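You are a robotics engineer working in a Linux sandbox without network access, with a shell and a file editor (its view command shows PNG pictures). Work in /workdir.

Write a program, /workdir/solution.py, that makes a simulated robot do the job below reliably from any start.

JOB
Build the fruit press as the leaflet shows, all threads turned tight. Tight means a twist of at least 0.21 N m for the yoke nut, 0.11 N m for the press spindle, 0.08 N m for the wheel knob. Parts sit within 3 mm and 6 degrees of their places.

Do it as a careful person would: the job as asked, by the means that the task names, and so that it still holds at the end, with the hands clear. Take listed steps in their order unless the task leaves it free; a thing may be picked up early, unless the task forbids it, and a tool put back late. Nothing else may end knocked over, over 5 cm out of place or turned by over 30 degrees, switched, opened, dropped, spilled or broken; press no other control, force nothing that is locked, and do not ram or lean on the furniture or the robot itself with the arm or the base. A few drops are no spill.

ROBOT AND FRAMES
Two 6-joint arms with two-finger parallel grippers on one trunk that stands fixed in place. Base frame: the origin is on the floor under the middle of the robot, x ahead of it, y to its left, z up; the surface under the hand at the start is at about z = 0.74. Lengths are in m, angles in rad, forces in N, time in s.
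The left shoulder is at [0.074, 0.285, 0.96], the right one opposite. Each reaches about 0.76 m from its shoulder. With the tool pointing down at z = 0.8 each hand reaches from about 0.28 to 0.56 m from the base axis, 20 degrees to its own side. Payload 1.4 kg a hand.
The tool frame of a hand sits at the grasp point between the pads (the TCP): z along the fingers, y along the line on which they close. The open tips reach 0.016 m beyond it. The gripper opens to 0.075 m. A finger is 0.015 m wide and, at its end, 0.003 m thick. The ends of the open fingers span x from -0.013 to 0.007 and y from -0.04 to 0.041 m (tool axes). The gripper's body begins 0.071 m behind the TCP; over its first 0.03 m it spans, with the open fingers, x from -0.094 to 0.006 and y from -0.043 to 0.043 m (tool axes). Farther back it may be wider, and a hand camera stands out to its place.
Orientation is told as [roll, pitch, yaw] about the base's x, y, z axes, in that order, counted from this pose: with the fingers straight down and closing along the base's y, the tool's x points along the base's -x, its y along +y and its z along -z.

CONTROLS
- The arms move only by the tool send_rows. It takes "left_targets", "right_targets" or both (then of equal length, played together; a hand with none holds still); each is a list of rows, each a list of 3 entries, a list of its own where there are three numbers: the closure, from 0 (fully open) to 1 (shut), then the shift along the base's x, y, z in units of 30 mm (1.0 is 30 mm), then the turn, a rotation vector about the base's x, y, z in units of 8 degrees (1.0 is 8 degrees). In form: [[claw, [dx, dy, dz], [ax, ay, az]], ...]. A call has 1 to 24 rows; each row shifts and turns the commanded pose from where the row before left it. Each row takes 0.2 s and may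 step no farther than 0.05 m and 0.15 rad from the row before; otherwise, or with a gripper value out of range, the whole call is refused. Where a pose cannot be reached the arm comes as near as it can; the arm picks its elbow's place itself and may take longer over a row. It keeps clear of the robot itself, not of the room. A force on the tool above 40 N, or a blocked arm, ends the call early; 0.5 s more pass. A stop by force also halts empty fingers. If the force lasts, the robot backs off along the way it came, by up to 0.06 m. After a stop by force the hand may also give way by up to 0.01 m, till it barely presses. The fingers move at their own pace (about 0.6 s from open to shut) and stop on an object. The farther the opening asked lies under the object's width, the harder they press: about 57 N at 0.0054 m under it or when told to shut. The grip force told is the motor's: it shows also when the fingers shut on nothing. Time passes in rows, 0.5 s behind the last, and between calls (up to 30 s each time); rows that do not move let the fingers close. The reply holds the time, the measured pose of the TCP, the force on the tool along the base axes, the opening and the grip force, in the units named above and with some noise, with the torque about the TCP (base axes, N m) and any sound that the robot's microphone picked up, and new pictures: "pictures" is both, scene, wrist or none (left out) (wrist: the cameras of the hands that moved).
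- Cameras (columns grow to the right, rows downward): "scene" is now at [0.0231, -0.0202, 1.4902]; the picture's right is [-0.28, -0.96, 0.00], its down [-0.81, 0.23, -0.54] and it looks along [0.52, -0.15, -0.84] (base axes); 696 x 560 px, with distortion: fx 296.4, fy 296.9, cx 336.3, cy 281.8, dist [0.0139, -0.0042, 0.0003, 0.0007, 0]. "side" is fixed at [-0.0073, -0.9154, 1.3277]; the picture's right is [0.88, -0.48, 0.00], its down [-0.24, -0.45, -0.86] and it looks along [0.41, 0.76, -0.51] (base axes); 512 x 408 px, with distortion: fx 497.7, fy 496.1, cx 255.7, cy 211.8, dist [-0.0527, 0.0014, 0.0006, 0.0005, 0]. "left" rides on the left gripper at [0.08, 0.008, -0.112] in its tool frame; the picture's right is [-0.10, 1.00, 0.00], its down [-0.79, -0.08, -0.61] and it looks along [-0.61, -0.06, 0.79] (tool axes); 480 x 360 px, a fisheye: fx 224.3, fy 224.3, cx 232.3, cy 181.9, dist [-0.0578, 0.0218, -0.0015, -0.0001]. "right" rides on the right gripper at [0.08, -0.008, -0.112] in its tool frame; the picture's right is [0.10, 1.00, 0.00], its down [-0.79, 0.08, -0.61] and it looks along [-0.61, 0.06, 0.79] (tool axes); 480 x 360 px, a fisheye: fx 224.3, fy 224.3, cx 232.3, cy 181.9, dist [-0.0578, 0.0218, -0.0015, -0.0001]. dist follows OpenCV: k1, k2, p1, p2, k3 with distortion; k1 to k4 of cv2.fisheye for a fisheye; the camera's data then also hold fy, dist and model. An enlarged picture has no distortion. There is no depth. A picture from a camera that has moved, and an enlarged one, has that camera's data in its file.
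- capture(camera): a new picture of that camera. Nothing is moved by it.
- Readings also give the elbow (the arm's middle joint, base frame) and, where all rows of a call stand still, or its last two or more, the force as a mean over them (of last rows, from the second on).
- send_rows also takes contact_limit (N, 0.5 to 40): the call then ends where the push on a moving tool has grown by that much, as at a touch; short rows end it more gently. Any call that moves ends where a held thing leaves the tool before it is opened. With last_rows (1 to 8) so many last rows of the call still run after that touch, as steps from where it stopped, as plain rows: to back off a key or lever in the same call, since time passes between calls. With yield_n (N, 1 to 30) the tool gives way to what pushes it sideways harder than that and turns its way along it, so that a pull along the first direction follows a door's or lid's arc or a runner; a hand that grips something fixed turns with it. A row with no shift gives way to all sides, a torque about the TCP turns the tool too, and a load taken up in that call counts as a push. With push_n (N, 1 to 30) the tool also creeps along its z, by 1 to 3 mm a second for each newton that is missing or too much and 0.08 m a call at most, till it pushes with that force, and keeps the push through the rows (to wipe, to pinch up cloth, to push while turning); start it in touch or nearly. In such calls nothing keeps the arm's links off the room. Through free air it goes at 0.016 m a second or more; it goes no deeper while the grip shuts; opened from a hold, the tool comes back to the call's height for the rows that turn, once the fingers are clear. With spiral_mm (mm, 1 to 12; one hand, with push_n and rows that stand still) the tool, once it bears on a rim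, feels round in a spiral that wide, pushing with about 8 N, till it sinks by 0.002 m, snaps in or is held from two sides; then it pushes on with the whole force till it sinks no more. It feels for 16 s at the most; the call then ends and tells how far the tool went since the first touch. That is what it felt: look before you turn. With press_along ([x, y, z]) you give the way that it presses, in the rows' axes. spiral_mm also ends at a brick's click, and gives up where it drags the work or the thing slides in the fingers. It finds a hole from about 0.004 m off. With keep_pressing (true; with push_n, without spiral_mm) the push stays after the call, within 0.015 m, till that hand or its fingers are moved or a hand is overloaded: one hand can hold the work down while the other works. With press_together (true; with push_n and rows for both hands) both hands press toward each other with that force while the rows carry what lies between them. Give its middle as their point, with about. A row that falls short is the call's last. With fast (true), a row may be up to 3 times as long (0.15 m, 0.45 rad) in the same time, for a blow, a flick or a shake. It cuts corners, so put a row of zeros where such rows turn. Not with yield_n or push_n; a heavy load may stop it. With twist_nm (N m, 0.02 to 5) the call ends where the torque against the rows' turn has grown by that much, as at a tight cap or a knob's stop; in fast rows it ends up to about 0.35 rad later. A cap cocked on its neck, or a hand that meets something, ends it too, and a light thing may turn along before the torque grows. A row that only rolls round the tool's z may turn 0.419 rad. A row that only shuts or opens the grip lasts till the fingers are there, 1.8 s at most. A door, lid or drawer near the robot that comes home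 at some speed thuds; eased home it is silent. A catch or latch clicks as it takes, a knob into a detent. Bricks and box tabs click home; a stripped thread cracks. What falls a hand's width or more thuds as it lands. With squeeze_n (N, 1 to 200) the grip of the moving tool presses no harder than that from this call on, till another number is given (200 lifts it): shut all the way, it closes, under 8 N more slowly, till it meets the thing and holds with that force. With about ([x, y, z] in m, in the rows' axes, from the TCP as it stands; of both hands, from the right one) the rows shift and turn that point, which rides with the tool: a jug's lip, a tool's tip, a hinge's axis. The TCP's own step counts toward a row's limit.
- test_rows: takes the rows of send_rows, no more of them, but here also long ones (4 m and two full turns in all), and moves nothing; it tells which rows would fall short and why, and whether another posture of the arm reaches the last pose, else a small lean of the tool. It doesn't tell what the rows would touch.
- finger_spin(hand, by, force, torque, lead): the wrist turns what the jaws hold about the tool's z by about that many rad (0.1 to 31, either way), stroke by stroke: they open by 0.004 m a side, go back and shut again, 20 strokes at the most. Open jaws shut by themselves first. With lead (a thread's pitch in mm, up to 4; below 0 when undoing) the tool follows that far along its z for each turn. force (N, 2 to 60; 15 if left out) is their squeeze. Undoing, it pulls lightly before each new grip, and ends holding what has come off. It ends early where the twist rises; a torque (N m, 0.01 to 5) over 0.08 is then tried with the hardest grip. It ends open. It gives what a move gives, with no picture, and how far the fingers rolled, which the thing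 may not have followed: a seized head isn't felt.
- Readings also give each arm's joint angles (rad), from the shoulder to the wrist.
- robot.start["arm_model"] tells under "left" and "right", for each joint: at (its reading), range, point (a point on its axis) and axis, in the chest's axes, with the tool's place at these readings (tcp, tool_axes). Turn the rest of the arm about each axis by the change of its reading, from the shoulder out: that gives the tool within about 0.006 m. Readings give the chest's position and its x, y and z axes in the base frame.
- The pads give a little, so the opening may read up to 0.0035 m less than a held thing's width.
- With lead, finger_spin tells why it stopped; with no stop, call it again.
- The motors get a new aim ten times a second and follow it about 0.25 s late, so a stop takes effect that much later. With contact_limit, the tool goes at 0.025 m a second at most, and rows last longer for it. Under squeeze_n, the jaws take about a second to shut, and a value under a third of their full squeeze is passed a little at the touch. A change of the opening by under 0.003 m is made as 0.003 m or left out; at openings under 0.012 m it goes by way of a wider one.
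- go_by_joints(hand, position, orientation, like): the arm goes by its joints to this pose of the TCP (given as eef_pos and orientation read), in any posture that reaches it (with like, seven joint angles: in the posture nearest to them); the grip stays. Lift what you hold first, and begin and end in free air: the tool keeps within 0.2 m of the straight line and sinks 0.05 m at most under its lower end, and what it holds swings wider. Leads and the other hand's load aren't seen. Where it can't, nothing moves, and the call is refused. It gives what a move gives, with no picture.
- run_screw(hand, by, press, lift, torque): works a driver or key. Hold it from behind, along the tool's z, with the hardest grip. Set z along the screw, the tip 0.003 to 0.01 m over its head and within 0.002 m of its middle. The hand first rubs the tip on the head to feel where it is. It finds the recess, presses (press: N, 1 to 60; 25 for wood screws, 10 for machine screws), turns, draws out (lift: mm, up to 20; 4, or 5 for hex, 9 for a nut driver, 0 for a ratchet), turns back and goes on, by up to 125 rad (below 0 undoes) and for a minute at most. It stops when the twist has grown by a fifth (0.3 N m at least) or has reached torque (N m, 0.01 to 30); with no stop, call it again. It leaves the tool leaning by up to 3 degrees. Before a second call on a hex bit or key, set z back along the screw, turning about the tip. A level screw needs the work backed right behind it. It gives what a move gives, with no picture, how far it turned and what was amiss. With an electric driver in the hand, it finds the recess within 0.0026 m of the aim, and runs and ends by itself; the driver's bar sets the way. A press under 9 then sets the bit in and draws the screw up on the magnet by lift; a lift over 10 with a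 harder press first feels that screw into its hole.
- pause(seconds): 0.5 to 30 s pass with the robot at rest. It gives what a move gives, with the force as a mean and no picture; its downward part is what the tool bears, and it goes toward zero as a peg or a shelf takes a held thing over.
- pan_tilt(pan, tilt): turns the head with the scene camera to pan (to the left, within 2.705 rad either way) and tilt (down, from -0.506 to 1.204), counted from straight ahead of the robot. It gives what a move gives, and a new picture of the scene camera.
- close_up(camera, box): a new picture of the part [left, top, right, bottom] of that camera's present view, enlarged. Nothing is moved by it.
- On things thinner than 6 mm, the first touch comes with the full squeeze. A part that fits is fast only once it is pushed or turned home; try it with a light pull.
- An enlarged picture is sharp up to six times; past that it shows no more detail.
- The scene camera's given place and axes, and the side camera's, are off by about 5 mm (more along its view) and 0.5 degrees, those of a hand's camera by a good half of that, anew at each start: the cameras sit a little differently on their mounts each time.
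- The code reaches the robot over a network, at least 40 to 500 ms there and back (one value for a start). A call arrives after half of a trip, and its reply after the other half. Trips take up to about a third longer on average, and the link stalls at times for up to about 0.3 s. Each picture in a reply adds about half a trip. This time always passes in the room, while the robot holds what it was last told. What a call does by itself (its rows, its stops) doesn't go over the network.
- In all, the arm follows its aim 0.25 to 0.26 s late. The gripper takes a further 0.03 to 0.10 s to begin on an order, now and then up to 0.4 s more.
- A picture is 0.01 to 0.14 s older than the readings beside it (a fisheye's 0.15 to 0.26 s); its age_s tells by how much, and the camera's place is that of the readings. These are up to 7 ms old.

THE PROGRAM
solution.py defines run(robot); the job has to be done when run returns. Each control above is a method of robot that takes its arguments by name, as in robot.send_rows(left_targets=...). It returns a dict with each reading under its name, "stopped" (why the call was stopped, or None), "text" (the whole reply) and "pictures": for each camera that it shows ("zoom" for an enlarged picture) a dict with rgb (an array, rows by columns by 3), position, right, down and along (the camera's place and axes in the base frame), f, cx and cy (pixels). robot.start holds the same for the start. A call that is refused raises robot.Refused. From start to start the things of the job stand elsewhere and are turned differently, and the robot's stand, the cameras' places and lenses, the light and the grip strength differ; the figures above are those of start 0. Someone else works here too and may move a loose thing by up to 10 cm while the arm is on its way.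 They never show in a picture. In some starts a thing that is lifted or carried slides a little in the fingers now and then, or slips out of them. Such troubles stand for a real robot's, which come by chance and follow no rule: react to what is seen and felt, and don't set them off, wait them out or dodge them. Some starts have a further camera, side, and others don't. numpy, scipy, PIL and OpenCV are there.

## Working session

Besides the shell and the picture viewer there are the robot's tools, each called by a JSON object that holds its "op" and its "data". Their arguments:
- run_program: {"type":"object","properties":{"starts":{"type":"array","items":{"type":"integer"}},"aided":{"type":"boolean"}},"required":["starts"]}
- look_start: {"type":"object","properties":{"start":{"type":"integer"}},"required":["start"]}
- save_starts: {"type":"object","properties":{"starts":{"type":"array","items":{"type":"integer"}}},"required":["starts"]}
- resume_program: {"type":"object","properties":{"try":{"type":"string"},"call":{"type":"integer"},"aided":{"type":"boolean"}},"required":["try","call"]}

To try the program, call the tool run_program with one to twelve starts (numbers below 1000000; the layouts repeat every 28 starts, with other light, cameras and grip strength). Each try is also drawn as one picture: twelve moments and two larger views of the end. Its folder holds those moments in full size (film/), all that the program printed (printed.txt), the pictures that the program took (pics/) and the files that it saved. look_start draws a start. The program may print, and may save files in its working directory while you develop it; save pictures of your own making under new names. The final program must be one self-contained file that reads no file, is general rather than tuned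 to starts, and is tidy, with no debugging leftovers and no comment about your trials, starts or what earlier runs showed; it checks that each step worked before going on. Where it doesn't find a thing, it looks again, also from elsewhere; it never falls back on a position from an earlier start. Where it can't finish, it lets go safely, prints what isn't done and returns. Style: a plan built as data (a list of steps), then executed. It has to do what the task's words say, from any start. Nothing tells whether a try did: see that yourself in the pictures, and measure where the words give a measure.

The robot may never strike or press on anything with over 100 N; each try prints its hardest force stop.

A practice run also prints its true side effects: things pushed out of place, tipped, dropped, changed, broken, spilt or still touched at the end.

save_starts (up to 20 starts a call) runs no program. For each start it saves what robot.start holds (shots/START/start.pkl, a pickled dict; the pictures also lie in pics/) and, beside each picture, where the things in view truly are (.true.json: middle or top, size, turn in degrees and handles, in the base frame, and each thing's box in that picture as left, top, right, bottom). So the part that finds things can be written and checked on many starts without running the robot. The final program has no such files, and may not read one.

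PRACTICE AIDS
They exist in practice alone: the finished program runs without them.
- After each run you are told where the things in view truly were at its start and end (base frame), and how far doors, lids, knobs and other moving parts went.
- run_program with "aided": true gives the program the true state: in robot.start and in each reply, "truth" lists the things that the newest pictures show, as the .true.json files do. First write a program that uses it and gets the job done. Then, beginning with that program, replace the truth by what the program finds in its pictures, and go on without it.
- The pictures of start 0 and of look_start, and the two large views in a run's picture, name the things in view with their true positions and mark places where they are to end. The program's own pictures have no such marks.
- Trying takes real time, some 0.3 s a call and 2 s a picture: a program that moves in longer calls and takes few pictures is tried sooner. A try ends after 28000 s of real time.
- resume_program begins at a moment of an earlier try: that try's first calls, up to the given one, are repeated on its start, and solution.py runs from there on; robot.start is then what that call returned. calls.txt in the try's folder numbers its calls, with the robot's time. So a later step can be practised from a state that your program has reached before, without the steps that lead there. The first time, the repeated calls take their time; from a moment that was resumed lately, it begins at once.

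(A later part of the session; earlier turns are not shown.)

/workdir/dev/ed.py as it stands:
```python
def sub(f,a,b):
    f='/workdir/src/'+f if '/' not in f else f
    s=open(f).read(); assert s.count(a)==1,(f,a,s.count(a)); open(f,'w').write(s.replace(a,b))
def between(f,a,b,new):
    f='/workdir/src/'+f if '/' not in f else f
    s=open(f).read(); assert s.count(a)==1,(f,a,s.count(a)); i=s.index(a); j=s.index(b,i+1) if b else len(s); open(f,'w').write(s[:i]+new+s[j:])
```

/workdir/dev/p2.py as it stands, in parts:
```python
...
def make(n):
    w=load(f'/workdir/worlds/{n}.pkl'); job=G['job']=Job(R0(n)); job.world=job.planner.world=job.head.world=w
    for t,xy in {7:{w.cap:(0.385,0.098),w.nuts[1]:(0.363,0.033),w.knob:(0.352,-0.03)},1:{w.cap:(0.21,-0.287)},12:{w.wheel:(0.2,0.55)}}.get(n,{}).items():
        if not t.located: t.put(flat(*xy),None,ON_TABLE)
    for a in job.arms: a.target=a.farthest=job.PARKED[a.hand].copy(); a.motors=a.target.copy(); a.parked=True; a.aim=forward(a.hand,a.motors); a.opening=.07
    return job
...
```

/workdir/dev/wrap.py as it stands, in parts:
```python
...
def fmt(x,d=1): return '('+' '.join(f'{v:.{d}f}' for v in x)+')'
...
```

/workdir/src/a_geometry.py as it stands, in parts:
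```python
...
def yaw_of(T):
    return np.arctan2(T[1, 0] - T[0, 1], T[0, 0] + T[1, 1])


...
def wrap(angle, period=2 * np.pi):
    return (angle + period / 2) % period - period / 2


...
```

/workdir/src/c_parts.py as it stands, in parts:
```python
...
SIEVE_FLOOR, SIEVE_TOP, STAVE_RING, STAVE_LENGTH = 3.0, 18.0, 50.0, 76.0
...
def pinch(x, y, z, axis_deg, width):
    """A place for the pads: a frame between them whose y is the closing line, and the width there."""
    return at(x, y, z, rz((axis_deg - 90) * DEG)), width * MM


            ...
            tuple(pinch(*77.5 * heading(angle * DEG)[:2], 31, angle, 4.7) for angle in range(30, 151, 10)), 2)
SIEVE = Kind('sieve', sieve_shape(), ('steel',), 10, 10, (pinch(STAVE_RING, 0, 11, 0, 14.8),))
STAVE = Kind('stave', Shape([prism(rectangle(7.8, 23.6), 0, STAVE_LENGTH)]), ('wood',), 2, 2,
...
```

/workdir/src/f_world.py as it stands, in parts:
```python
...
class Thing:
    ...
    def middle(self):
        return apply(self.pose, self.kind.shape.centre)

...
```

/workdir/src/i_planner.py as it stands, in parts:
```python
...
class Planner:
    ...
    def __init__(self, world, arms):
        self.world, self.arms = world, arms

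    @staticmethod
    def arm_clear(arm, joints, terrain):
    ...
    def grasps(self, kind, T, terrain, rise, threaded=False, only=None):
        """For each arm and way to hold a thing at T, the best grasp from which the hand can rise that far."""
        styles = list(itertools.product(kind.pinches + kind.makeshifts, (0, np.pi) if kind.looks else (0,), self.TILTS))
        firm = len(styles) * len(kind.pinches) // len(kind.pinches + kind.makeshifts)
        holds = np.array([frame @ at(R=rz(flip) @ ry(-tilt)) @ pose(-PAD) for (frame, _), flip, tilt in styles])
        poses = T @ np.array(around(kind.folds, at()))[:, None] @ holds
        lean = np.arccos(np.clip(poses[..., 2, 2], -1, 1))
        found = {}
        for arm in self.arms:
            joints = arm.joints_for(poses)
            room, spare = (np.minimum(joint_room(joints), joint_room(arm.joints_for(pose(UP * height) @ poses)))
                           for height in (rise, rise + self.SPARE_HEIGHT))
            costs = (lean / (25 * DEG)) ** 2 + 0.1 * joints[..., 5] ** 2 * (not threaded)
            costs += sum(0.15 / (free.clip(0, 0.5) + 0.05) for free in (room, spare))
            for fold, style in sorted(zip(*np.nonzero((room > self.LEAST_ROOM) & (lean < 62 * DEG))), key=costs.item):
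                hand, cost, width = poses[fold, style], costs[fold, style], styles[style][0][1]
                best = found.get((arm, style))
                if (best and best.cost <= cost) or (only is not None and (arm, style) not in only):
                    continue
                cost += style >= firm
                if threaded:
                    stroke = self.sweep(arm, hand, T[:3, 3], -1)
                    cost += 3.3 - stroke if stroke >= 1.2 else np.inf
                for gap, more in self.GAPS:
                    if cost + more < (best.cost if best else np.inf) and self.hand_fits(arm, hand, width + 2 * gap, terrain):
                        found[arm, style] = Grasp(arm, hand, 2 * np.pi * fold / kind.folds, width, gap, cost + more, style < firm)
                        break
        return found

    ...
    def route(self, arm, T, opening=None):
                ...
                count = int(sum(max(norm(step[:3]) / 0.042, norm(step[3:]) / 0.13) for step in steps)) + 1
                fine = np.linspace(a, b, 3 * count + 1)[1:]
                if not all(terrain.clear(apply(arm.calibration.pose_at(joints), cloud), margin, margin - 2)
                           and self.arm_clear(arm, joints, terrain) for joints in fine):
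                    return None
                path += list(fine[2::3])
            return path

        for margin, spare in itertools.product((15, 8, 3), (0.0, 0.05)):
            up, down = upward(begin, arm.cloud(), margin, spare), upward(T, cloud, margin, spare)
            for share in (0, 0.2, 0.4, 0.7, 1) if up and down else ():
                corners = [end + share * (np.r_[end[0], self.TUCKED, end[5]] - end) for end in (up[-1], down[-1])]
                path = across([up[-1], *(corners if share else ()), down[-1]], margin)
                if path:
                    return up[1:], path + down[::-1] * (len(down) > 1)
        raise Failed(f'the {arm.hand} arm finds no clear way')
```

View /workdir/v/a.jpg

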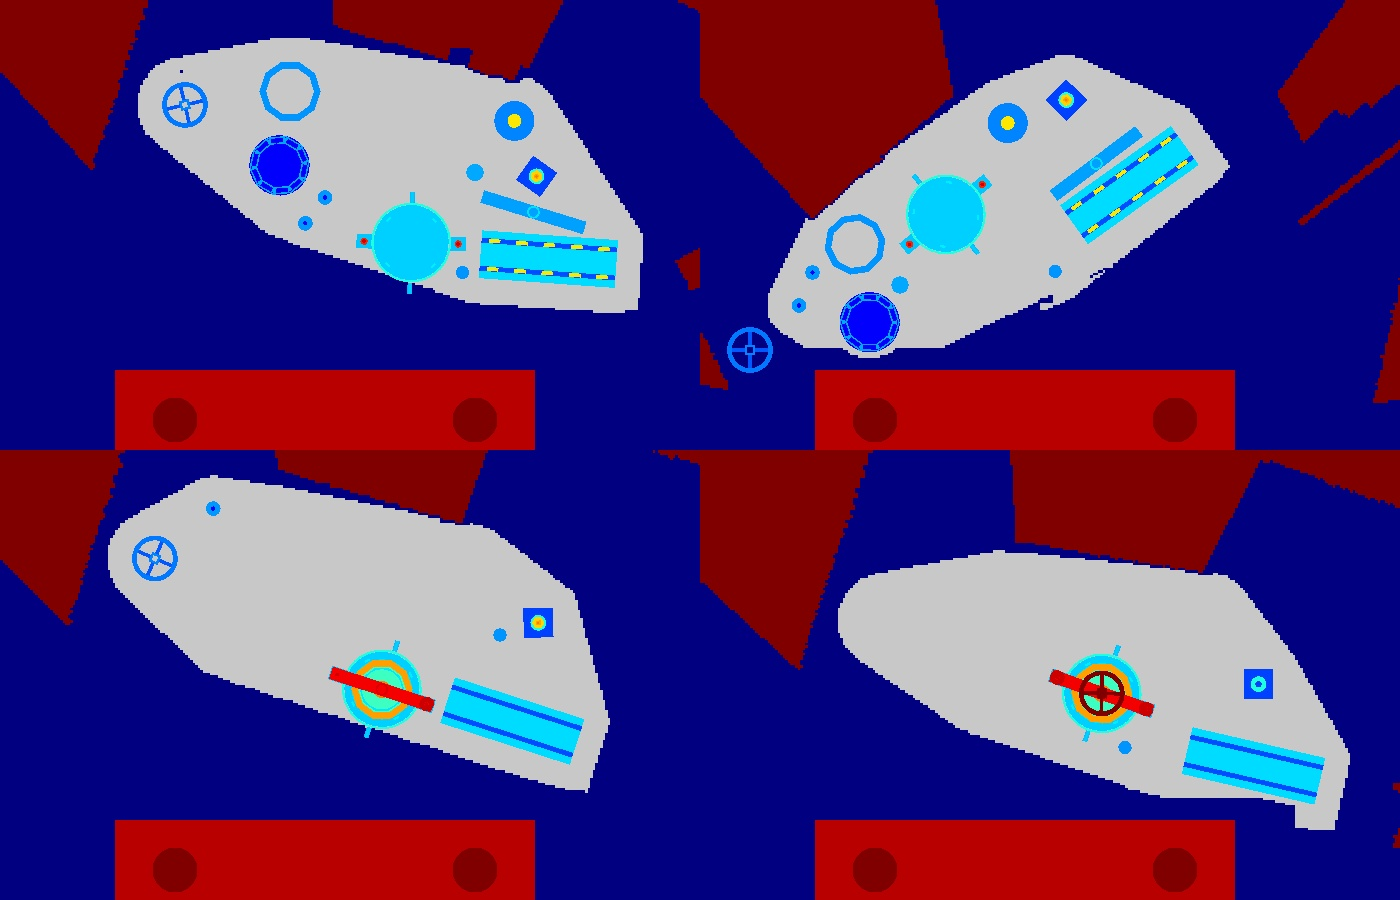

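```bash
cd /workdir/dev; export OMP_NUM_THREADS=1 OPENBLAS_NUM_THREADS=1; cat > e_.py <<'EOF'
from ed import *
sub('c_parts.py',"(pinch(STAVE_RING, 0, 11, 0, 14.8),))","(pinch(STAVE_RING, 0, 11, 0, 14.8), pinch(STAVE_RING, 0, 14, 0, 14.8)))")
sub('i_planner.py',"itertools.product((15, 8, 3), (0.0, 0.05))","itertools.product((15, 8, 3), (0.0, 0.05, 0.11, 0.2))")
sub('i_planner.py',"""        self.world, self.arms = world, arms
""","""        self.world, self.arms = world, arms
        self.whim, self.chance = 0.0, np.random.default_rng(0)      # after a mishap, whim makes it try another way
""")
sub('i_planner.py',"""for free in (room, spare))
""","""for free in (room, spare))
            costs += self.whim * self.chance.random(costs.shape)
""")
EOF
python3 e_.py; python3 p2.py 11 12 17 | cut -c1-330; cat > tmpq.py <<'EOF'
from p2 import *
for n in range(20):
    w=make(n).world; d=lambda t:min(norm(t.middle[:2]-SHOULDER[h][:2]) for h in HANDS)
    far=sorted(w.things[2:13],key=d)[::-1][:3]; b=w.base.pose; r=w.rack.pose; yaw=wrap(yaw_of(r)+np.pi/2,np.pi)
    print(n,'base',fmt(b[:2,3],2),f'yaw {np.degrees(wrap(yaw_of(b)+np.pi/2,np.pi)):.0f} rack {np.degrees(wrap(yaw_of(r),np.pi)):.0f}',fmt((r[:2,3]-b[:2,3])@rz(wrap(yaw_of(b)+np.pi/2,np.pi))[:2,:2],2),' '.join(f'{t.name.split()[-1]} {d(t):.2f}' for t in far),'| nearest x',' '.join(f'{t.name.split()[-1]} {t.middle[0]:.2f}' for t in sorted(w.things[2:],key=lambda t:t.middle[0])[:1]))
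EOF
python3 tmpq.py
```

```text
11 cap:r0> nut:r0> knob:r0G6> pull210r sieve:l20 r0 r0 r0 r10 r10 r10 r10G6 r0 r20 r20 hoop:l50 block:r30 cap:r10 yoke:r0 nut:r0s3.2 nut:r0s3.2 spind:r20s2.6 wheel:l40 knob:r40s2.4 [1296s 19cpu]
12 cap:l0> nut:l0> pull170l sieve:l0 r30 r20 r20 r10 r10 r10 FAILED the right arm does not reach that far @route<travel<put<carry<attempt<persist<r [364s 12cpu]
17 knob:r0> pull80r sieve:r10 r0 r0 r0 r10 r10 r0 r10 r10 r10G6 r20 hoop:l10 block:r10 cap:r0 yoke:r0 nut:r0s3.2 nut:r10s2.7 spind:r10s2.3 wheel:l40 knob:r10s2.9 [1212s 18cpu]
0 base (0.54 -0.12) yaw -15 rack -18 (-0.13 -0.33) hoop 0.67 wheel 0.63 holder 0.50 | nearest x 1 0.26
1 base (0.45 -0.21) yaw -10 rack -21 (-0.21 -0.33) hoop 0.67 wheel 0.46 block 0.45 | nearest x 10 0.13
2 base (0.45 -0.19) yaw -1 rack -19 (-0.24 -0.25) hoop 0.58 wheel 0.51 block 0.44 | nearest x 1 0.14
3 base (0.54 -0.08) yaw -18 rack -17 (-0.12 -0.32) hoop 0.70 block 0.53 wheel 0.51 | nearest x 1 0.26
4 base (0.54 -0.06) yaw 2 rack -19 (-0.24 -0.27) hoop 0.67 block 0.55 wheel 0.53 | nearest x 1 0.25
5 base (0.43 -0.23) yaw -18 rack -17 (-0.12 -0.35) wheel 0.57 hoop 0.54 knob 0.47 | nearest x 10 0.15
6 base (0.49 -0.18) yaw -7 rack -22 (-0.17 -0.33) hoop 0.63 nut 0.56 block 0.49 | nearest x 10 0.21
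7 base (0.54 -0.09) yaw -8 rack -20 (-0.17 -0.31) hoop 0.67 wheel 0.62 block 0.54 | nearest x 1 0.26
8 base (0.44 -0.18) yaw -19 rack -5 (-0.09 -0.34) hoop 0.63 wheel 0.57 nut 0.48 | nearest x 1 0.20
9 base (0.43 -0.19) yaw -19 rack -19 (-0.12 -0.31) hoop 0.56 wheel 0.46 sieve 0.42 | nearest x 1 0.16
10 base (0.48 -0.09) yaw -19 rack -19 (-0.12 -0.31) hoop 0.62 wheel 0.59 block 0.49 | nearest x 1 0.20
11 base (0.62 -0.12) yaw -2 rack -4 (-0.23 -0.33) hoop 0.70 wheel 0.63 block 0.60 | nearest x 1 0.35
12 base (0.47 0.16) yaw 39 rack 36 (-0.19 -0.32) spindle 0.68 holder 0.68 block 0.65 | nearest x wheel 0.20
13 base (0.58 -0.08) yaw -18 rack -18 (-0.12 -0.35) nut 0.73 hoop 0.69 wheel 0.62 | nearest x 1 0.30
14 base (0.47 -0.18) yaw -19 rack -2 (-0.09 -0.35) hoop 0.62 wheel 0.50 block 0.48 | nearest x 1 0.24
15 base (0.49 -0.10) yaw -19 rack -20 (-0.12 -0.31) hoop 0.58 wheel 0.53 block 0.48 | nearest x 1 0.20
16 base (0.59 -0.11) yaw -18 rack -26 (-0.14 -0.37) hoop 0.71 block 0.60 wheel 0.55 | nearest x 1 0.27
17 base (0.49 -0.14) yaw -20 rack -13 (-0.10 -0.37) hoop 0.59 block 0.51 wheel 0.50 | nearest x 1 0.22
18 base (0.49 -0.17) yaw -14 rack -15 (-0.14 -0.31) hoop 0.61 block 0.52 sieve 0.48 | nearest x 10 0.22
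19 base (0.49 -0.18) yaw -11 rack -19 (-0.18 -0.29) hoop 0.67 holder 0.53 spindle 0.53 | nearest x 1 0.20
```

```bash
cd /workdir; ls; wc -l src/*.py dev/*.py; cat solution.py
```

```text
dev
mont.py
pics
runs
shots
solution.py
src
start0
states
v
worlds
   173 src/a_geometry.py
   187 src/b_solids.py
   116 src/c_parts.py
   286 src/d_vision.py
   106 src/e_survey.py
   256 src/f_world.py
    62 src/g_head.py
   274 src/h_arm.py
   308 src/i_planner.py
   373 src/j_job.py
    38 src/k_plan.py
    54 dev/ba.py
    22 dev/c1.py
    14 dev/c2.py
    46 dev/cam.py
    14 dev/crop.py
     6 dev/d1.py
    26 dev/d2.py
    11 dev/d3.py
     7 dev/d4.py
    37 dev/dims.py
    18 dev/e1.py
    36 dev/e2.py
     8 dev/e3.py
    11 dev/e4.py
    11 dev/e_.py
     6 dev/ed.py
    17 dev/f1.py
    12 dev/f2.py
    20 dev/f3.py
    18 dev/g1.py
    47 dev/g2.py
    12 dev/h1.py
    81 dev/kin.py
    21 dev/lib.py
     4 dev/lt.py
     1 dev/mont_path.py
    44 dev/p1.py
    46 dev/p2.py
    16 dev/q1.py
    32 dev/q2.py
    10 dev/q3.py
    10 dev/q4.py
    17 dev/q5.py
    10 dev/q6.py
     8 dev/q7.py
    12 dev/q8.py
    21 dev/q9.py
    13 dev/s1.py
    29 dev/s2.py
    67 dev/shapes_p.py
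    18 dev/sm.py
    22 dev/t1.py
    14 dev/t2.py
    24 dev/t3.py
     5 dev/tmpq.py
    22 dev/truthw.py
     9 dev/w1.py
    99 dev/wrap.py
    37 dev/xscrew.py
    40 dev/xscrew2.py
  3364 total
import sys
sys.path.insert(0,'/workdir/dev')
from xscrew2 import *
def run(robot):
    try:
        job,(nut,move)=begin(robot); w=job.world; grasp=move.give
        place=min(make_plan(w)[15].places,key=lambda p:norm(p.pose-move.place.pose))
        grasp.pose[2,3]=place.entry[2,3]+20.5*MM
        job.put(nut,Move(grasp,grasp,place,0))
        log('NOTE done',job.done(make_plan(w)[15]))
        for step in make_plan(w)[16:]: log('STEP',step.text); job.do(step)
    except Exception: crash()
```

```bash
cd /workdir; cat src/a_geometry.py src/b_solids.py src/c_parts.py
```

```text
"""Builds the fruit press of the leaflet with a two-armed robot.

Every part has a solid model whose edges are fitted to the pictures. The head camera finds the parts; the hand
cameras measure where a hand truly is, how a part lies in it and where it has to go. The job is a list of steps
(see make_plan); each step is checked before the next one begins.

Hand frame: origin at the grasp point, x away from the hand's camera, y along the closing line, z up the fingers.
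"""
import itertools
from dataclasses import dataclass, field

import cv2
import numpy as np
from scipy.spatial import ConvexHull
from scipy.spatial.transform import Rotation

MM = 0.001
DEG = np.pi / 180
UP = np.array([0.0, 0.0, 1.0])
TABLE_Z = 0.74
HANDS = ('left', 'right')

inv = np.linalg.inv
norm = np.linalg.norm


class Failed(Exception):
    """Something that the job needs did not work."""


# ---------------------------------------------------------------- poses

def rx(a):
    c, s = np.cos(a), np.sin(a)
    return np.array([[1, 0, 0], [0, c, -s], [0, s, c]])


def ry(a):
    c, s = np.cos(a), np.sin(a)
    return np.array([[c, 0, s], [0, 1, 0], [-s, 0, c]])


def rz(a):
    c, s = np.cos(a), np.sin(a)
    return np.array([[c, -s, 0], [s, c, 0], [0, 0, 1]])


def rexp(vector):
    return cv2.Rodrigues(np.array(vector, float))[0]


def rlog(R):
    return Rotation.from_matrix(R).as_rotvec()


def pose(p=(0, 0, 0), R=None):
    T = np.eye(4)
    T[:3, 3] = p
    if R is not None:
        T[:3, :3] = R
    return T


def flat(x, y, yaw=0.0, z=TABLE_Z):
    return pose((x, y, z), rz(yaw))


def shifted(T, by):
    return pose(T[:3, 3] + by, T[:3, :3])


def raised(T, by):
    return shifted(T, UP * by)


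def apply(T, points):
    return np.asarray(points, float) @ T[:3, :3].T + T[:3, 3]


def offset(twist):
    return pose(twist[:3], rexp(twist[3:]))


def twist_of(T):
    return np.r_[T[:3, 3], rlog(T[:3, :3])]


def adjoint(T):
    """Turns a small twist in the frame T into one in the frame that T is given in."""
    R = T[:3, :3]
    return np.block([[R, np.cross(T[:3, 3], R.T).T], [np.zeros((3, 3)), R]])


def blend(A, B, share):
    turn = rlog(B[:3, :3] @ A[:3, :3].T)
    return pose(A[:3, 3] + share * (B[:3, 3] - A[:3, 3]), rexp(share * turn) @ A[:3, :3])


def yaw_of(T):
    return np.arctan2(T[1, 0] - T[0, 1], T[0, 0] + T[1, 1])


def tilt_of(T):
    return np.arccos(np.clip(T[2, 2], -1, 1))


def wrap(angle, period=2 * np.pi):
    return (angle + period / 2) % period - period / 2


def heading(angle):
    return np.array([np.cos(angle), np.sin(angle), 0.0])


def bearing(vector):
    return np.arctan2(vector[1], vector[0])


# ---------------------------------------------------------------- arm kinematics
# Joints, alike for both arms: azimuth, shoulder, elbow, wrist pitch, wrist side tilt, roll.

SHOULDER = {'left': np.array([0.06, 0.3, 0.96]), 'right': np.array([0.06, -0.3, 0.96])}
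WRIST = np.array([0.044, 0.0, 0.1663])
UPPER_ARM, FOREARM, FOREARM_BEND, WRIST_LINK = 0.264, np.hypot(0.245, 0.06), np.arctan2(0.245, 0.06), 0.074
STRAIGHT_ELBOW = np.pi / 2 - FOREARM_BEND
JOINT_LOW = np.array([-2.58, -1.5359, STRAIGHT_ELBOW + 0.15, -1.5359, -1.5359, -2.0595])
JOINT_HIGH = np.array([2.58, 2.0595, 3.0543, 1.5359, 1.5359, 2.0595])


def chain(hand, q):
    """The hand's pose, and a point on and the direction of each joint's axis."""
    turn, pitch = rz(q[0]), q[1] + q[2] + q[3] - np.pi
    shoulder = SHOULDER[hand] + turn @ [0.02, 0, 0]
    elbow = shoulder + turn @ ry(q[1]) @ UP * UPPER_ARM
    knuckle = elbow + turn @ ry(q[1] + q[2] - STRAIGHT_ELBOW) @ UP * FOREARM
    link = turn @ ry(pitch)
    wrist = knuckle - link[:, 2] * WRIST_LINK
    R = link @ rx(q[4]) @ rz(q[5])
    points = np.array([SHOULDER[hand], shoulder, elbow, knuckle, wrist, wrist])
    axes = np.array([UP, turn[:, 1], turn[:, 1], turn[:, 1], link[:, 0], R[:, 2]])
    return pose(wrist - R @ WRIST, R), points, axes


def forward(hand, q):
    return chain(hand, q)[0]


def jacobian(hand, q):
    """How the grasp point moves and the hand turns with each joint, in the base's axes."""
    T, points, axes = chain(hand, q)
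    return np.vstack([np.cross(axes, T[:3, 3] - points).T, axes.T])


def inverse(hand, T):
    """Joint angles for one or many poses of the hand; beyond the arm's length the elbow comes out bent backwards."""
    wrist = T[..., :3, 3] + T[..., :3, :3] @ WRIST - SHOULDER[hand]
    azimuth = np.arctan2(wrist[..., 1], wrist[..., 0])
    c, s = np.cos(azimuth)[..., None], np.sin(azimuth)[..., None]
    outward, across = c * T[..., 0, :3] + s * T[..., 1, :3], c * T[..., 1, :3] - s * T[..., 0, :3]
    pitch = np.arctan2(outward[..., 2], T[..., 2, 2])
    x = np.hypot(wrist[..., 0], wrist[..., 1]) - 0.02 + WRIST_LINK * np.sin(pitch)
    z = wrist[..., 2] + WRIST_LINK * np.cos(pitch)
    cosine = (x * x + z * z - UPPER_ARM ** 2 - FOREARM ** 2) / (2 * UPPER_ARM * FOREARM)
    bend = np.arccos(np.clip(cosine, -1, 1)) - np.sqrt(np.maximum(2 * cosine - 2, 0))
    shoulder = np.arctan2(x, z) - np.arctan2(FOREARM * np.sin(bend), UPPER_ARM + FOREARM * np.cos(bend))
    elbow = bend + STRAIGHT_ELBOW
    return np.stack([azimuth, shoulder, elbow, pitch + np.pi - shoulder - elbow,
                     -np.arcsin(np.clip(across[..., 2], -1, 1)), np.arctan2(across[..., 0], across[..., 1])], -1)


def joint_room(q):
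    """How far the nearest joint is from its end (rad); below zero out of reach."""
    return np.minimum(q - JOINT_LOW, JOINT_HIGH - q).min(-1)

# ---------------------------------------------------------------- solid models (given in mm, kept in m)

EDGE_STEP = 1.2 * MM


def polygon(corners, apothem, phase=0.0):
    """A regular polygon; one of its sides faces the direction phase."""
    angles = phase + (np.arange(corners) + 0.5) * 2 * np.pi / corners
    return np.c_[np.cos(angles), np.sin(angles)] * apothem / np.cos(np.pi / corners)


def rectangle(length, width):
    return np.array([[1, 1], [-1, 1], [-1, -1], [1, -1]]) * [length / 2, width / 2]


def at(x=0.0, y=0.0, z=0.0, R=None):
    return pose(np.array([x, y, z]) * MM, R)


def line_points(a, b):
    count = max(1, int(norm(b - a) / EDGE_STEP))
    points = a + np.outer((np.arange(count) + 0.5) / count, b - a)
    return np.c_[points, np.tile((b - a) / norm(b - a), (count, 1))]


def outline_points(outline, z):
    if np.isscalar(outline):
        count = max(12, int(2 * np.pi * outline / EDGE_STEP))
        angles = np.arange(count) * 2 * np.pi / count
        c, s = np.cos(angles), np.sin(angles)
        return np.c_[outline * c, outline * s, np.full(count, z), -s, c, np.zeros(count)]
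    corners = np.c_[outline, np.full(len(outline), z)]
    return np.vstack([line_points(a, b) for a, b in zip(corners, np.roll(corners, -1, 0))])


def side_planes(outline, inscribed):
    if np.isscalar(outline):
        corners = 12 if outline < 10 * MM else 32
        outline = polygon(corners, outline * (np.cos(np.pi / corners) if inscribed else 1))
    along = np.roll(outline, -1, 0) - outline
    normals = np.c_[along[:, 1], -along[:, 0]] / norm(along, axis=1, keepdims=True)
    return np.c_[normals, np.zeros(len(outline)), -(normals * outline).sum(1)]


@dataclass
class Solid:
    """A convex body less an optional convex hole, both as planes (n, d) with n.p + d < 0 inside."""
    planes: np.ndarray
    hole: np.ndarray
    edges: np.ndarray        # rows of a point and a direction, on edges that show in pictures
    skin: np.ndarray         # points on its surface
    barrel: tuple = None     # ends and radius of a round side, whose outline depends on the view

    def __post_init__(self):
        self.centre = (self.skin.min(0) + self.skin.max(0)) / 2
        self.radius = norm(self.skin - self.centre, axis=1).max()

    def mark(self, radius, places):
        """Adds the edges of round holes that only need to be seen."""
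        rim = outline_points(radius * MM, 0)
        self.edges = np.vstack([self.edges] + [np.c_[apply(place, rim[:, :3]), rim[:, 3:]] for place in places])

    def moved(self, T):
        edges = np.c_[apply(T, self.edges[:, :3]), self.edges[:, 3:] @ T[:3, :3].T]
        return Solid(self.planes @ inv(T), None if self.hole is None else self.hole @ inv(T), edges,
                     apply(T, self.skin), self.barrel and (*apply(T, self.barrel[:2]), self.barrel[2]))

    def depth(self, points):
        """About how deep the points lie inside; below zero outside."""
        depth = -(points @ self.planes[:, :3].T + self.planes[:, 3]).max(1)
        return depth if self.hole is None else np.minimum(depth, (points @ self.hole[:, :3].T + self.hole[:, 3]).max(1))

    def heights(self, T, x, y):
        """With the solid at T: the height of its top over the points (x, y), or -inf where it is not."""
        def sides(planes):
            planes = planes @ inv(T)
            return x[..., None] * planes[:, 0] + y[..., None] * planes[:, 1] + planes[:, 3], planes[:, 2]
        level, slope = sides(self.planes)
        z = -level / np.where(np.abs(slope) < 1e-6, 1e-6, slope)
        top = np.where(slope > -1e-6, z, np.inf).min(-1)
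        there = top > np.where(slope <= -1e-6, z, -np.inf).max(-1)
        if self.hole is not None and abs(T[2, 2]) > 0.99:
            level, slope = sides(self.hole)
            there &= (level + np.where(there, top, 0)[..., None] * slope).max(-1) > 0
        return np.where(there, top, -np.inf)

    def hides(self, points, eye):
        """Which of the points it hides from the eye."""
        def span(planes, margin):
            start = points @ planes[:, :3].T + planes[:, 3] + margin
            rate = planes[:, :3] @ eye + planes[:, 3] + margin - start
            crossing = -start / np.where(np.abs(rate) < 1e-9, 1e-9, rate)
            return (np.where(rate <= -1e-9, crossing, 0).max(1).clip(0),
                    np.where(rate > -1e-9, crossing, 1).min(1).clip(max=1))
        enter, leave = span(self.planes, 0.15 * MM)
        inside = (leave - enter).clip(0)
        if self.hole is not None:
            hole_enter, hole_leave = span(self.hole, -0.15 * MM)
            inside -= (np.minimum(leave, hole_leave) - np.maximum(enter, hole_enter)).clip(0)
        return inside * norm(points - eye, axis=1) > 0.1 * MM


def prism(outline, z0, z1, hole=None, place=None, show='tbsTBS'):
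    """An upright prism of a polygon or a circle (its radius).

    show names the edges to look for in pictures: top, bottom and side, in capitals those of the hole."""
    z0, z1 = z0 * MM, z1 * MM
    edges, skin, barrel = [np.zeros((0, 6))], [], None
    for shape, letters in ((outline, 'tbs'), (hole, 'TBS')):
        if shape is None:
            continue
        shape = shape * MM
        edges += [outline_points(shape, z) for z, letter in zip((z1, z0), letters) if letter in show]
        skin += [outline_points(shape, z)[::3, :3] for z in np.linspace(z0, z1, 2 + int((z1 - z0) / 0.006))]
        if letters[2] in show and not np.isscalar(shape):
            edges += [line_points(np.r_[corner, z0], np.r_[corner, z1]) for corner in shape]
        elif letters[2] == 's' and 's' in show:
            barrel = (UP * z0, UP * z1, shape)
    planes = np.vstack([side_planes(outline * MM, True), [0, 0, 1, -z1], [0, 0, -1, z0]])
    solid = Solid(planes, None if hole is None else side_planes(hole * MM, False), np.vstack(edges), np.vstack(skin),
                  barrel)
    return solid if place is None else solid.moved(place)


def hull(corners):
    """The convex hull of the corners, with no edges to look for."""
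    corners = np.array(corners, float) * MM
    planes = np.unique(ConvexHull(corners).equations.round(7), axis=0)
    skin = np.vstack([line_points(a, b)[::4, :3] for a, b in itertools.combinations(corners, 2)] + [corners])
    skin = skin[(skin @ planes[:, :3].T + planes[:, 3]).max(1) > -0.2 * MM]
    skin = skin[np.unique((skin / 0.004).round(), axis=0, return_index=True)[1]]
    return Solid(planes, None, np.zeros((0, 6)), np.vstack([skin, corners]))


def wire(corners):
    """A line through the corners that shows in pictures and hides nothing."""
    edges = np.vstack([line_points(a * MM, b * MM) for a, b in zip(corners, corners[1:])])
    return Solid(np.array([[0.0, 0, 0, 1]]), None, edges, edges[:, :3])


class Shape:
    """A rigid union of solids. Its origin is the middle of its foot; clarity is below 1 where its edges show badly."""

    def __init__(self, solids, clarity=1.0):
        self.solids, self.clarity = solids, clarity
        self.edges = np.vstack([solid.edges for solid in solids])
        self.skin = np.vstack([solid.skin for solid in solids])
        self.centre = (self.skin.min(0) + self.skin.max(0)) / 2
        self.radius = norm(self.skin - self.centre, axis=1).max()
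        self.height = self.skin[:, 2].max()

    def cloud(self, step):
        """Points all over its surface, about that far apart."""
        grid = np.stack(np.meshgrid(*map(np.arange, self.skin.min(0) + 1e-4, self.skin.max(0), [step] * 3)), -1)
        grid = grid.reshape(-1, 3)
        depth = np.max([solid.depth(grid) for solid in self.solids], 0)
        points = np.vstack([self.skin[::-1], grid[(depth > 0) & (depth < step)]])
        return points[np.unique((points / step * 1.3).round(), axis=0, return_index=True)[1]]

    def edges_from(self, eye):
        rows = [self.edges]
        for low, high, radius in (solid.barrel for solid in self.solids if solid.barrel):
            axis = (high - low) / norm(high - low)
            toward = eye - low - axis * np.dot(eye - low, axis)
            cosine = radius / max(norm(toward), 1e-9)
            if cosine < 0.7:
                toward /= norm(toward)
                for side in (-1, 1):
                    out = radius * (cosine * toward + side * np.sqrt(1 - cosine ** 2) * np.cross(axis, toward))
                    rows.append(line_points(low + out, high + out))
        return np.vstack(rows)

    def hides(self, points, eye):
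        rays = points - eye
        rays /= norm(rays, axis=1, keepdims=True)
        hidden = np.zeros(len(points), bool)

        def passing(thing, among):
            toward = thing.centre - eye
            return among[toward @ toward - (rays[among] @ toward) ** 2 < thing.radius ** 2]
        near = passing(self, np.arange(len(points)))
        for solid in self.solids if len(near) else ():
            some = passing(solid, near[~hidden[near]])
            if len(some):
                hidden[some] = solid.hides(points[some], eye)
        return hidden


# ---------------------------------------------------------------- the parts (mm)

POST_X, POST_SHOULDER, STUD_TOP, DISH_FLOOR = 94.2, 142.0, 172.0, 22.0
SIEVE_FLOOR, SIEVE_TOP, STAVE_RING, STAVE_LENGTH = 3.0, 18.0, 50.0, 76.0
HOOP_SKIRT, BLOCK_TOP, CAP_SOCKET, CAP_HEIGHT, YOKE_TOP, BUSH_TOP = 12.0, 84.0, 13.5, 17.0, 16.0, 24.0
THREAD_FOOT, HEX_FOOT, HEX_TOP, SQUARE_TOP, SPINDLE_TOP, WHEEL_TOP = 33.5, 64.2, 82.5, 94.8, 108.0, 12.1
HUB_TOP, RACK_FLOOR, HOLDER_FLOOR, NUT_SEAT = 13.0, 8.0, 7.5, 156.5
NUT_LEAD_IN, SPINDLE_LEAD_IN, KNOB_LEAD_IN = 6.0, 3.7, 5.0

# log(red / green) and log(blue / green), less the table's; how far they may stray; how pale they may get
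COLOURS = {'table': (0, 0, 0.12, 0), 'cream': (0.14, -0.23, 0.07, 0.7), 'steel': (0.12, -0.13, 0.05, 0.8),
           'green': (-0.42, -0.25, 0.2, 0.5), 'wood': (0.41, -0.52, 0.11, 0.55), 'brown': (0.42, -0.33, 0.12, 0.6),
           'copper': (0.62, -0.55, 0.14, 0.4), 'brass': (0.32, -1.1, 0.17, 0.35), 'red': (1.4, -0.3, 0.3, 0.45),
           'black': (0.1, -0.1, 0.12, 0.7)}


def around(count, place, phase=0.0):
    """Copies of a place, evenly turned about z."""
    return [at(R=rz(phase + 2 * np.pi * k / count)) @ place for k in range(count)]


def base_shape():
    """Which of its two like sides bears the spout is left open."""
    solids = [prism(79.8, 18.5, 33, 75.1, show='tT'), prism(75.1, 3, DISH_FLOOR, show='t')]
    solids += [prism(rectangle(4.4, 11), DISH_FLOOR, 25.6, place=place, show='tb')
               for place in around(4, at(64.4), np.pi / 4)]
    for side in around(2, at()):
        solids += [prism(5, 0, 22, place=side @ at(0, -80, 17, rx(np.pi / 2)), show=''),
                   prism(rectangle(31.4, 28.5), 0, 20.8, place=side @ at(93.7), show='tb'),
                   prism(7.4, 20.8, POST_SHOULDER, place=side @ at(POST_X)),
                   prism(3.8, POST_SHOULDER, STUD_TOP, place=side @ at(POST_X), show='ts')]
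    return Shape(solids)


def sieve_shape():
    side = np.array([[45.6, 12.4], [54.4, 12.4]])
    wedge = np.vstack([side, (side * [1, -1] @ rz(np.pi / 5)[:2, :2].T)[::-1]])
    walls = ((57.4, 55.9, SIEVE_TOP, 'tbsT'), (55.9, 54.4, 16.4, 'T'), (45.6, 44.1, 16.4, 'tb'), (44.1, 42.6, SIEVE_TOP, 'tTBS'))
    return Shape([prism(60.4, 0, SIEVE_FLOOR, show='t')]
                 + [prism(polygon(10, outer), SIEVE_FLOOR, top, polygon(10, inner), show=show)
                    for outer, inner, top, show in walls]
                 + [prism(wedge, SIEVE_FLOOR, 17, place=place, show='t') for place in around(10, at())])


def rack_shape():
    return Shape([prism(rectangle(95.7, 272.4), 0, RACK_FLOOR, show='b'),
                  prism(rectangle(46.5, 272.4), RACK_FLOOR, 23.7, show='ts')]
                 + [prism(rectangle(14.9, 272.4), RACK_FLOOR, 23.7, place=place, show='ts')
                    for place in around(2, at(40.4))])


def yoke_shape():
    bar = prism(rectangle(214.3, 26), 0, YOKE_TOP)
    bar.mark(4.4, around(2, at(POST_X, z=YOKE_TOP)))
    return Shape([bar, prism(12.6, YOKE_TOP, BUSH_TOP, 8.8, show='tbsT')])


def spindle_shape():
    return Shape([prism(5.8, 0, THREAD_FOOT, show='bs'), prism(6.9, THREAD_FOOT, HEX_FOOT, show='s'),
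                  prism(polygon(6, 10.8), HEX_FOOT, HEX_TOP), prism(rectangle(9, 9), HEX_TOP, SQUARE_TOP),
                  prism(2.4, SQUARE_TOP, SPINDLE_TOP)])


def wheel_shape():
    return Shape([prism(45.8, 0, WHEEL_TOP, 36.1), prism(rectangle(20, 20), 0, HUB_TOP, rectangle(10.2, 10.2))]
                 + [prism(rectangle(26.5, 7.2), 2.9, 9.5, place=place, show='tb') for place in around(4, at(23.2))])


def pinch(x, y, z, axis_deg, width):
    """A place for the pads: a frame between them whose y is the closing line, and the width there."""
    return at(x, y, z, rz((axis_deg - 90) * DEG)), width * MM


@dataclass(eq=False)
class Kind:
    """What is known of a part before it is seen."""
    name: str
    shape: Shape
    colours: tuple
    looks: int               # turns about z at which it looks the same; 0 where it is round
    folds: int               # turns about z at which it fits the hand and its place
    pinches: tuple = ()
    twins: int = 1           # further turns at which it looks much the same
    rests: tuple = ()        # how it may lie after a fall
    makeshifts: tuple = ()   # pinches that only do for bringing it to where it is taken anew
    topples: bool = False    # whether it stands badly on the bare table


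BASE = Kind('base', base_shape(), ('cream', 'green', 'steel'), 2, 2,
            tuple(pinch(*77.5 * heading(angle * DEG)[:2], 31, angle, 4.7) for angle in range(30, 151, 10)), 2)
SIEVE = Kind('sieve', sieve_shape(), ('steel',), 10, 10, (pinch(STAVE_RING, 0, 11, 0, 14.8), pinch(STAVE_RING, 0, 14, 0, 14.8)))
STAVE = Kind('stave', Shape([prism(rectangle(7.8, 23.6), 0, STAVE_LENGTH)]), ('wood',), 2, 2,
             (pinch(0, 0, 70, 0, 8),), makeshifts=(pinch(0, 0, 68, 90, 23.6),), topples=True)
HOOP = Kind('hoop', Shape([prism(polygon(10, 58.4), HOOP_SKIRT, 14.9, polygon(10, 45.6), show='tTB'),
                           prism(polygon(10, 58.4), 0, HOOP_SKIRT, polygon(10, 55), show='bs')]),
            ('steel',), 10, 10, (pinch(52.2, 0, 13, 0, 12.7),))
BLOCK = Kind('block', Shape([prism(40.1, 0, 13.5), prism(13.8, 13.5, BLOCK_TOP)]), ('wood',), 0, 24,
             (pinch(0, 0, 76, 0, 27.6),))
CAP = Kind('cap', Shape([prism(17.2, 0, CAP_HEIGHT)]), ('copper',), 0, 24, (pinch(0, 0, 12, 0, 34.2),))
YOKE = Kind('yoke', yoke_shape(), ('green', 'brass'), 2, 2, (pinch(0, 0, 11, 90, 26),),
            makeshifts=(pinch(0, 0, 23, 0, 25.2), pinch(28, 0, 12, 90, 26), pinch(45, 0, 12, 90, 26)))
NUT = Kind('nut', Shape([prism(8, 0, 3.4, show=''), prism(14.6, 3.4, 15.5, 4.2, show='tbsT')], 0.85), ('brass',), 0, 24,
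           (pinch(0, 0, 10.5, 0, 29.6),))
SPINDLE = Kind('spindle', spindle_shape(), ('steel',), 2, 6, (pinch(0, 0, 75, 0, 21.6),), 12, topples=True)
WHEEL = Kind('wheel', wheel_shape(), ('red',), 4, 4, (pinch(29, 29, 11, 45, 9.7),))
KNOB = Kind('knob', Shape([prism(9, 0, 2.5, show=''), prism(13.2, 2.5, 14.8), prism(9.1, 13.8, 14.8, show='t')], 0.65),
            ('black',), 0, 24, (pinch(0, 0, 10.5, 0, 26.4),))
RACK = Kind('rack', rack_shape(), ('brown', 'wood'), 2, 2)
HOLDER = Kind('holder', Shape([prism(rectangle(59.2, 59.2), 0, HOLDER_FLOOR, show='tb'),
                               prism(15.7, HOLDER_FLOOR, 33.4, 6.4, show='tbsT')]), ('brown',), 4, 4)

LEAST_MATCH = {BASE: 0.45, RACK: 0.5, SIEVE: 0.5, HOOP: 0.6, BLOCK: 0.7, YOKE: 0.7, HOLDER: 0.5, WHEEL: 0.55, CAP: 0.78,
               NUT: 0.62, KNOB: 0.72, STAVE: 0.7, SPINDLE: 0.6}      # share of edges that have to be in a picture
RACK_SLOTS = [at(row, 55 * k, RACK_FLOOR) for row in (-28.1, 28.1) for k in range(-2, 3)]
```

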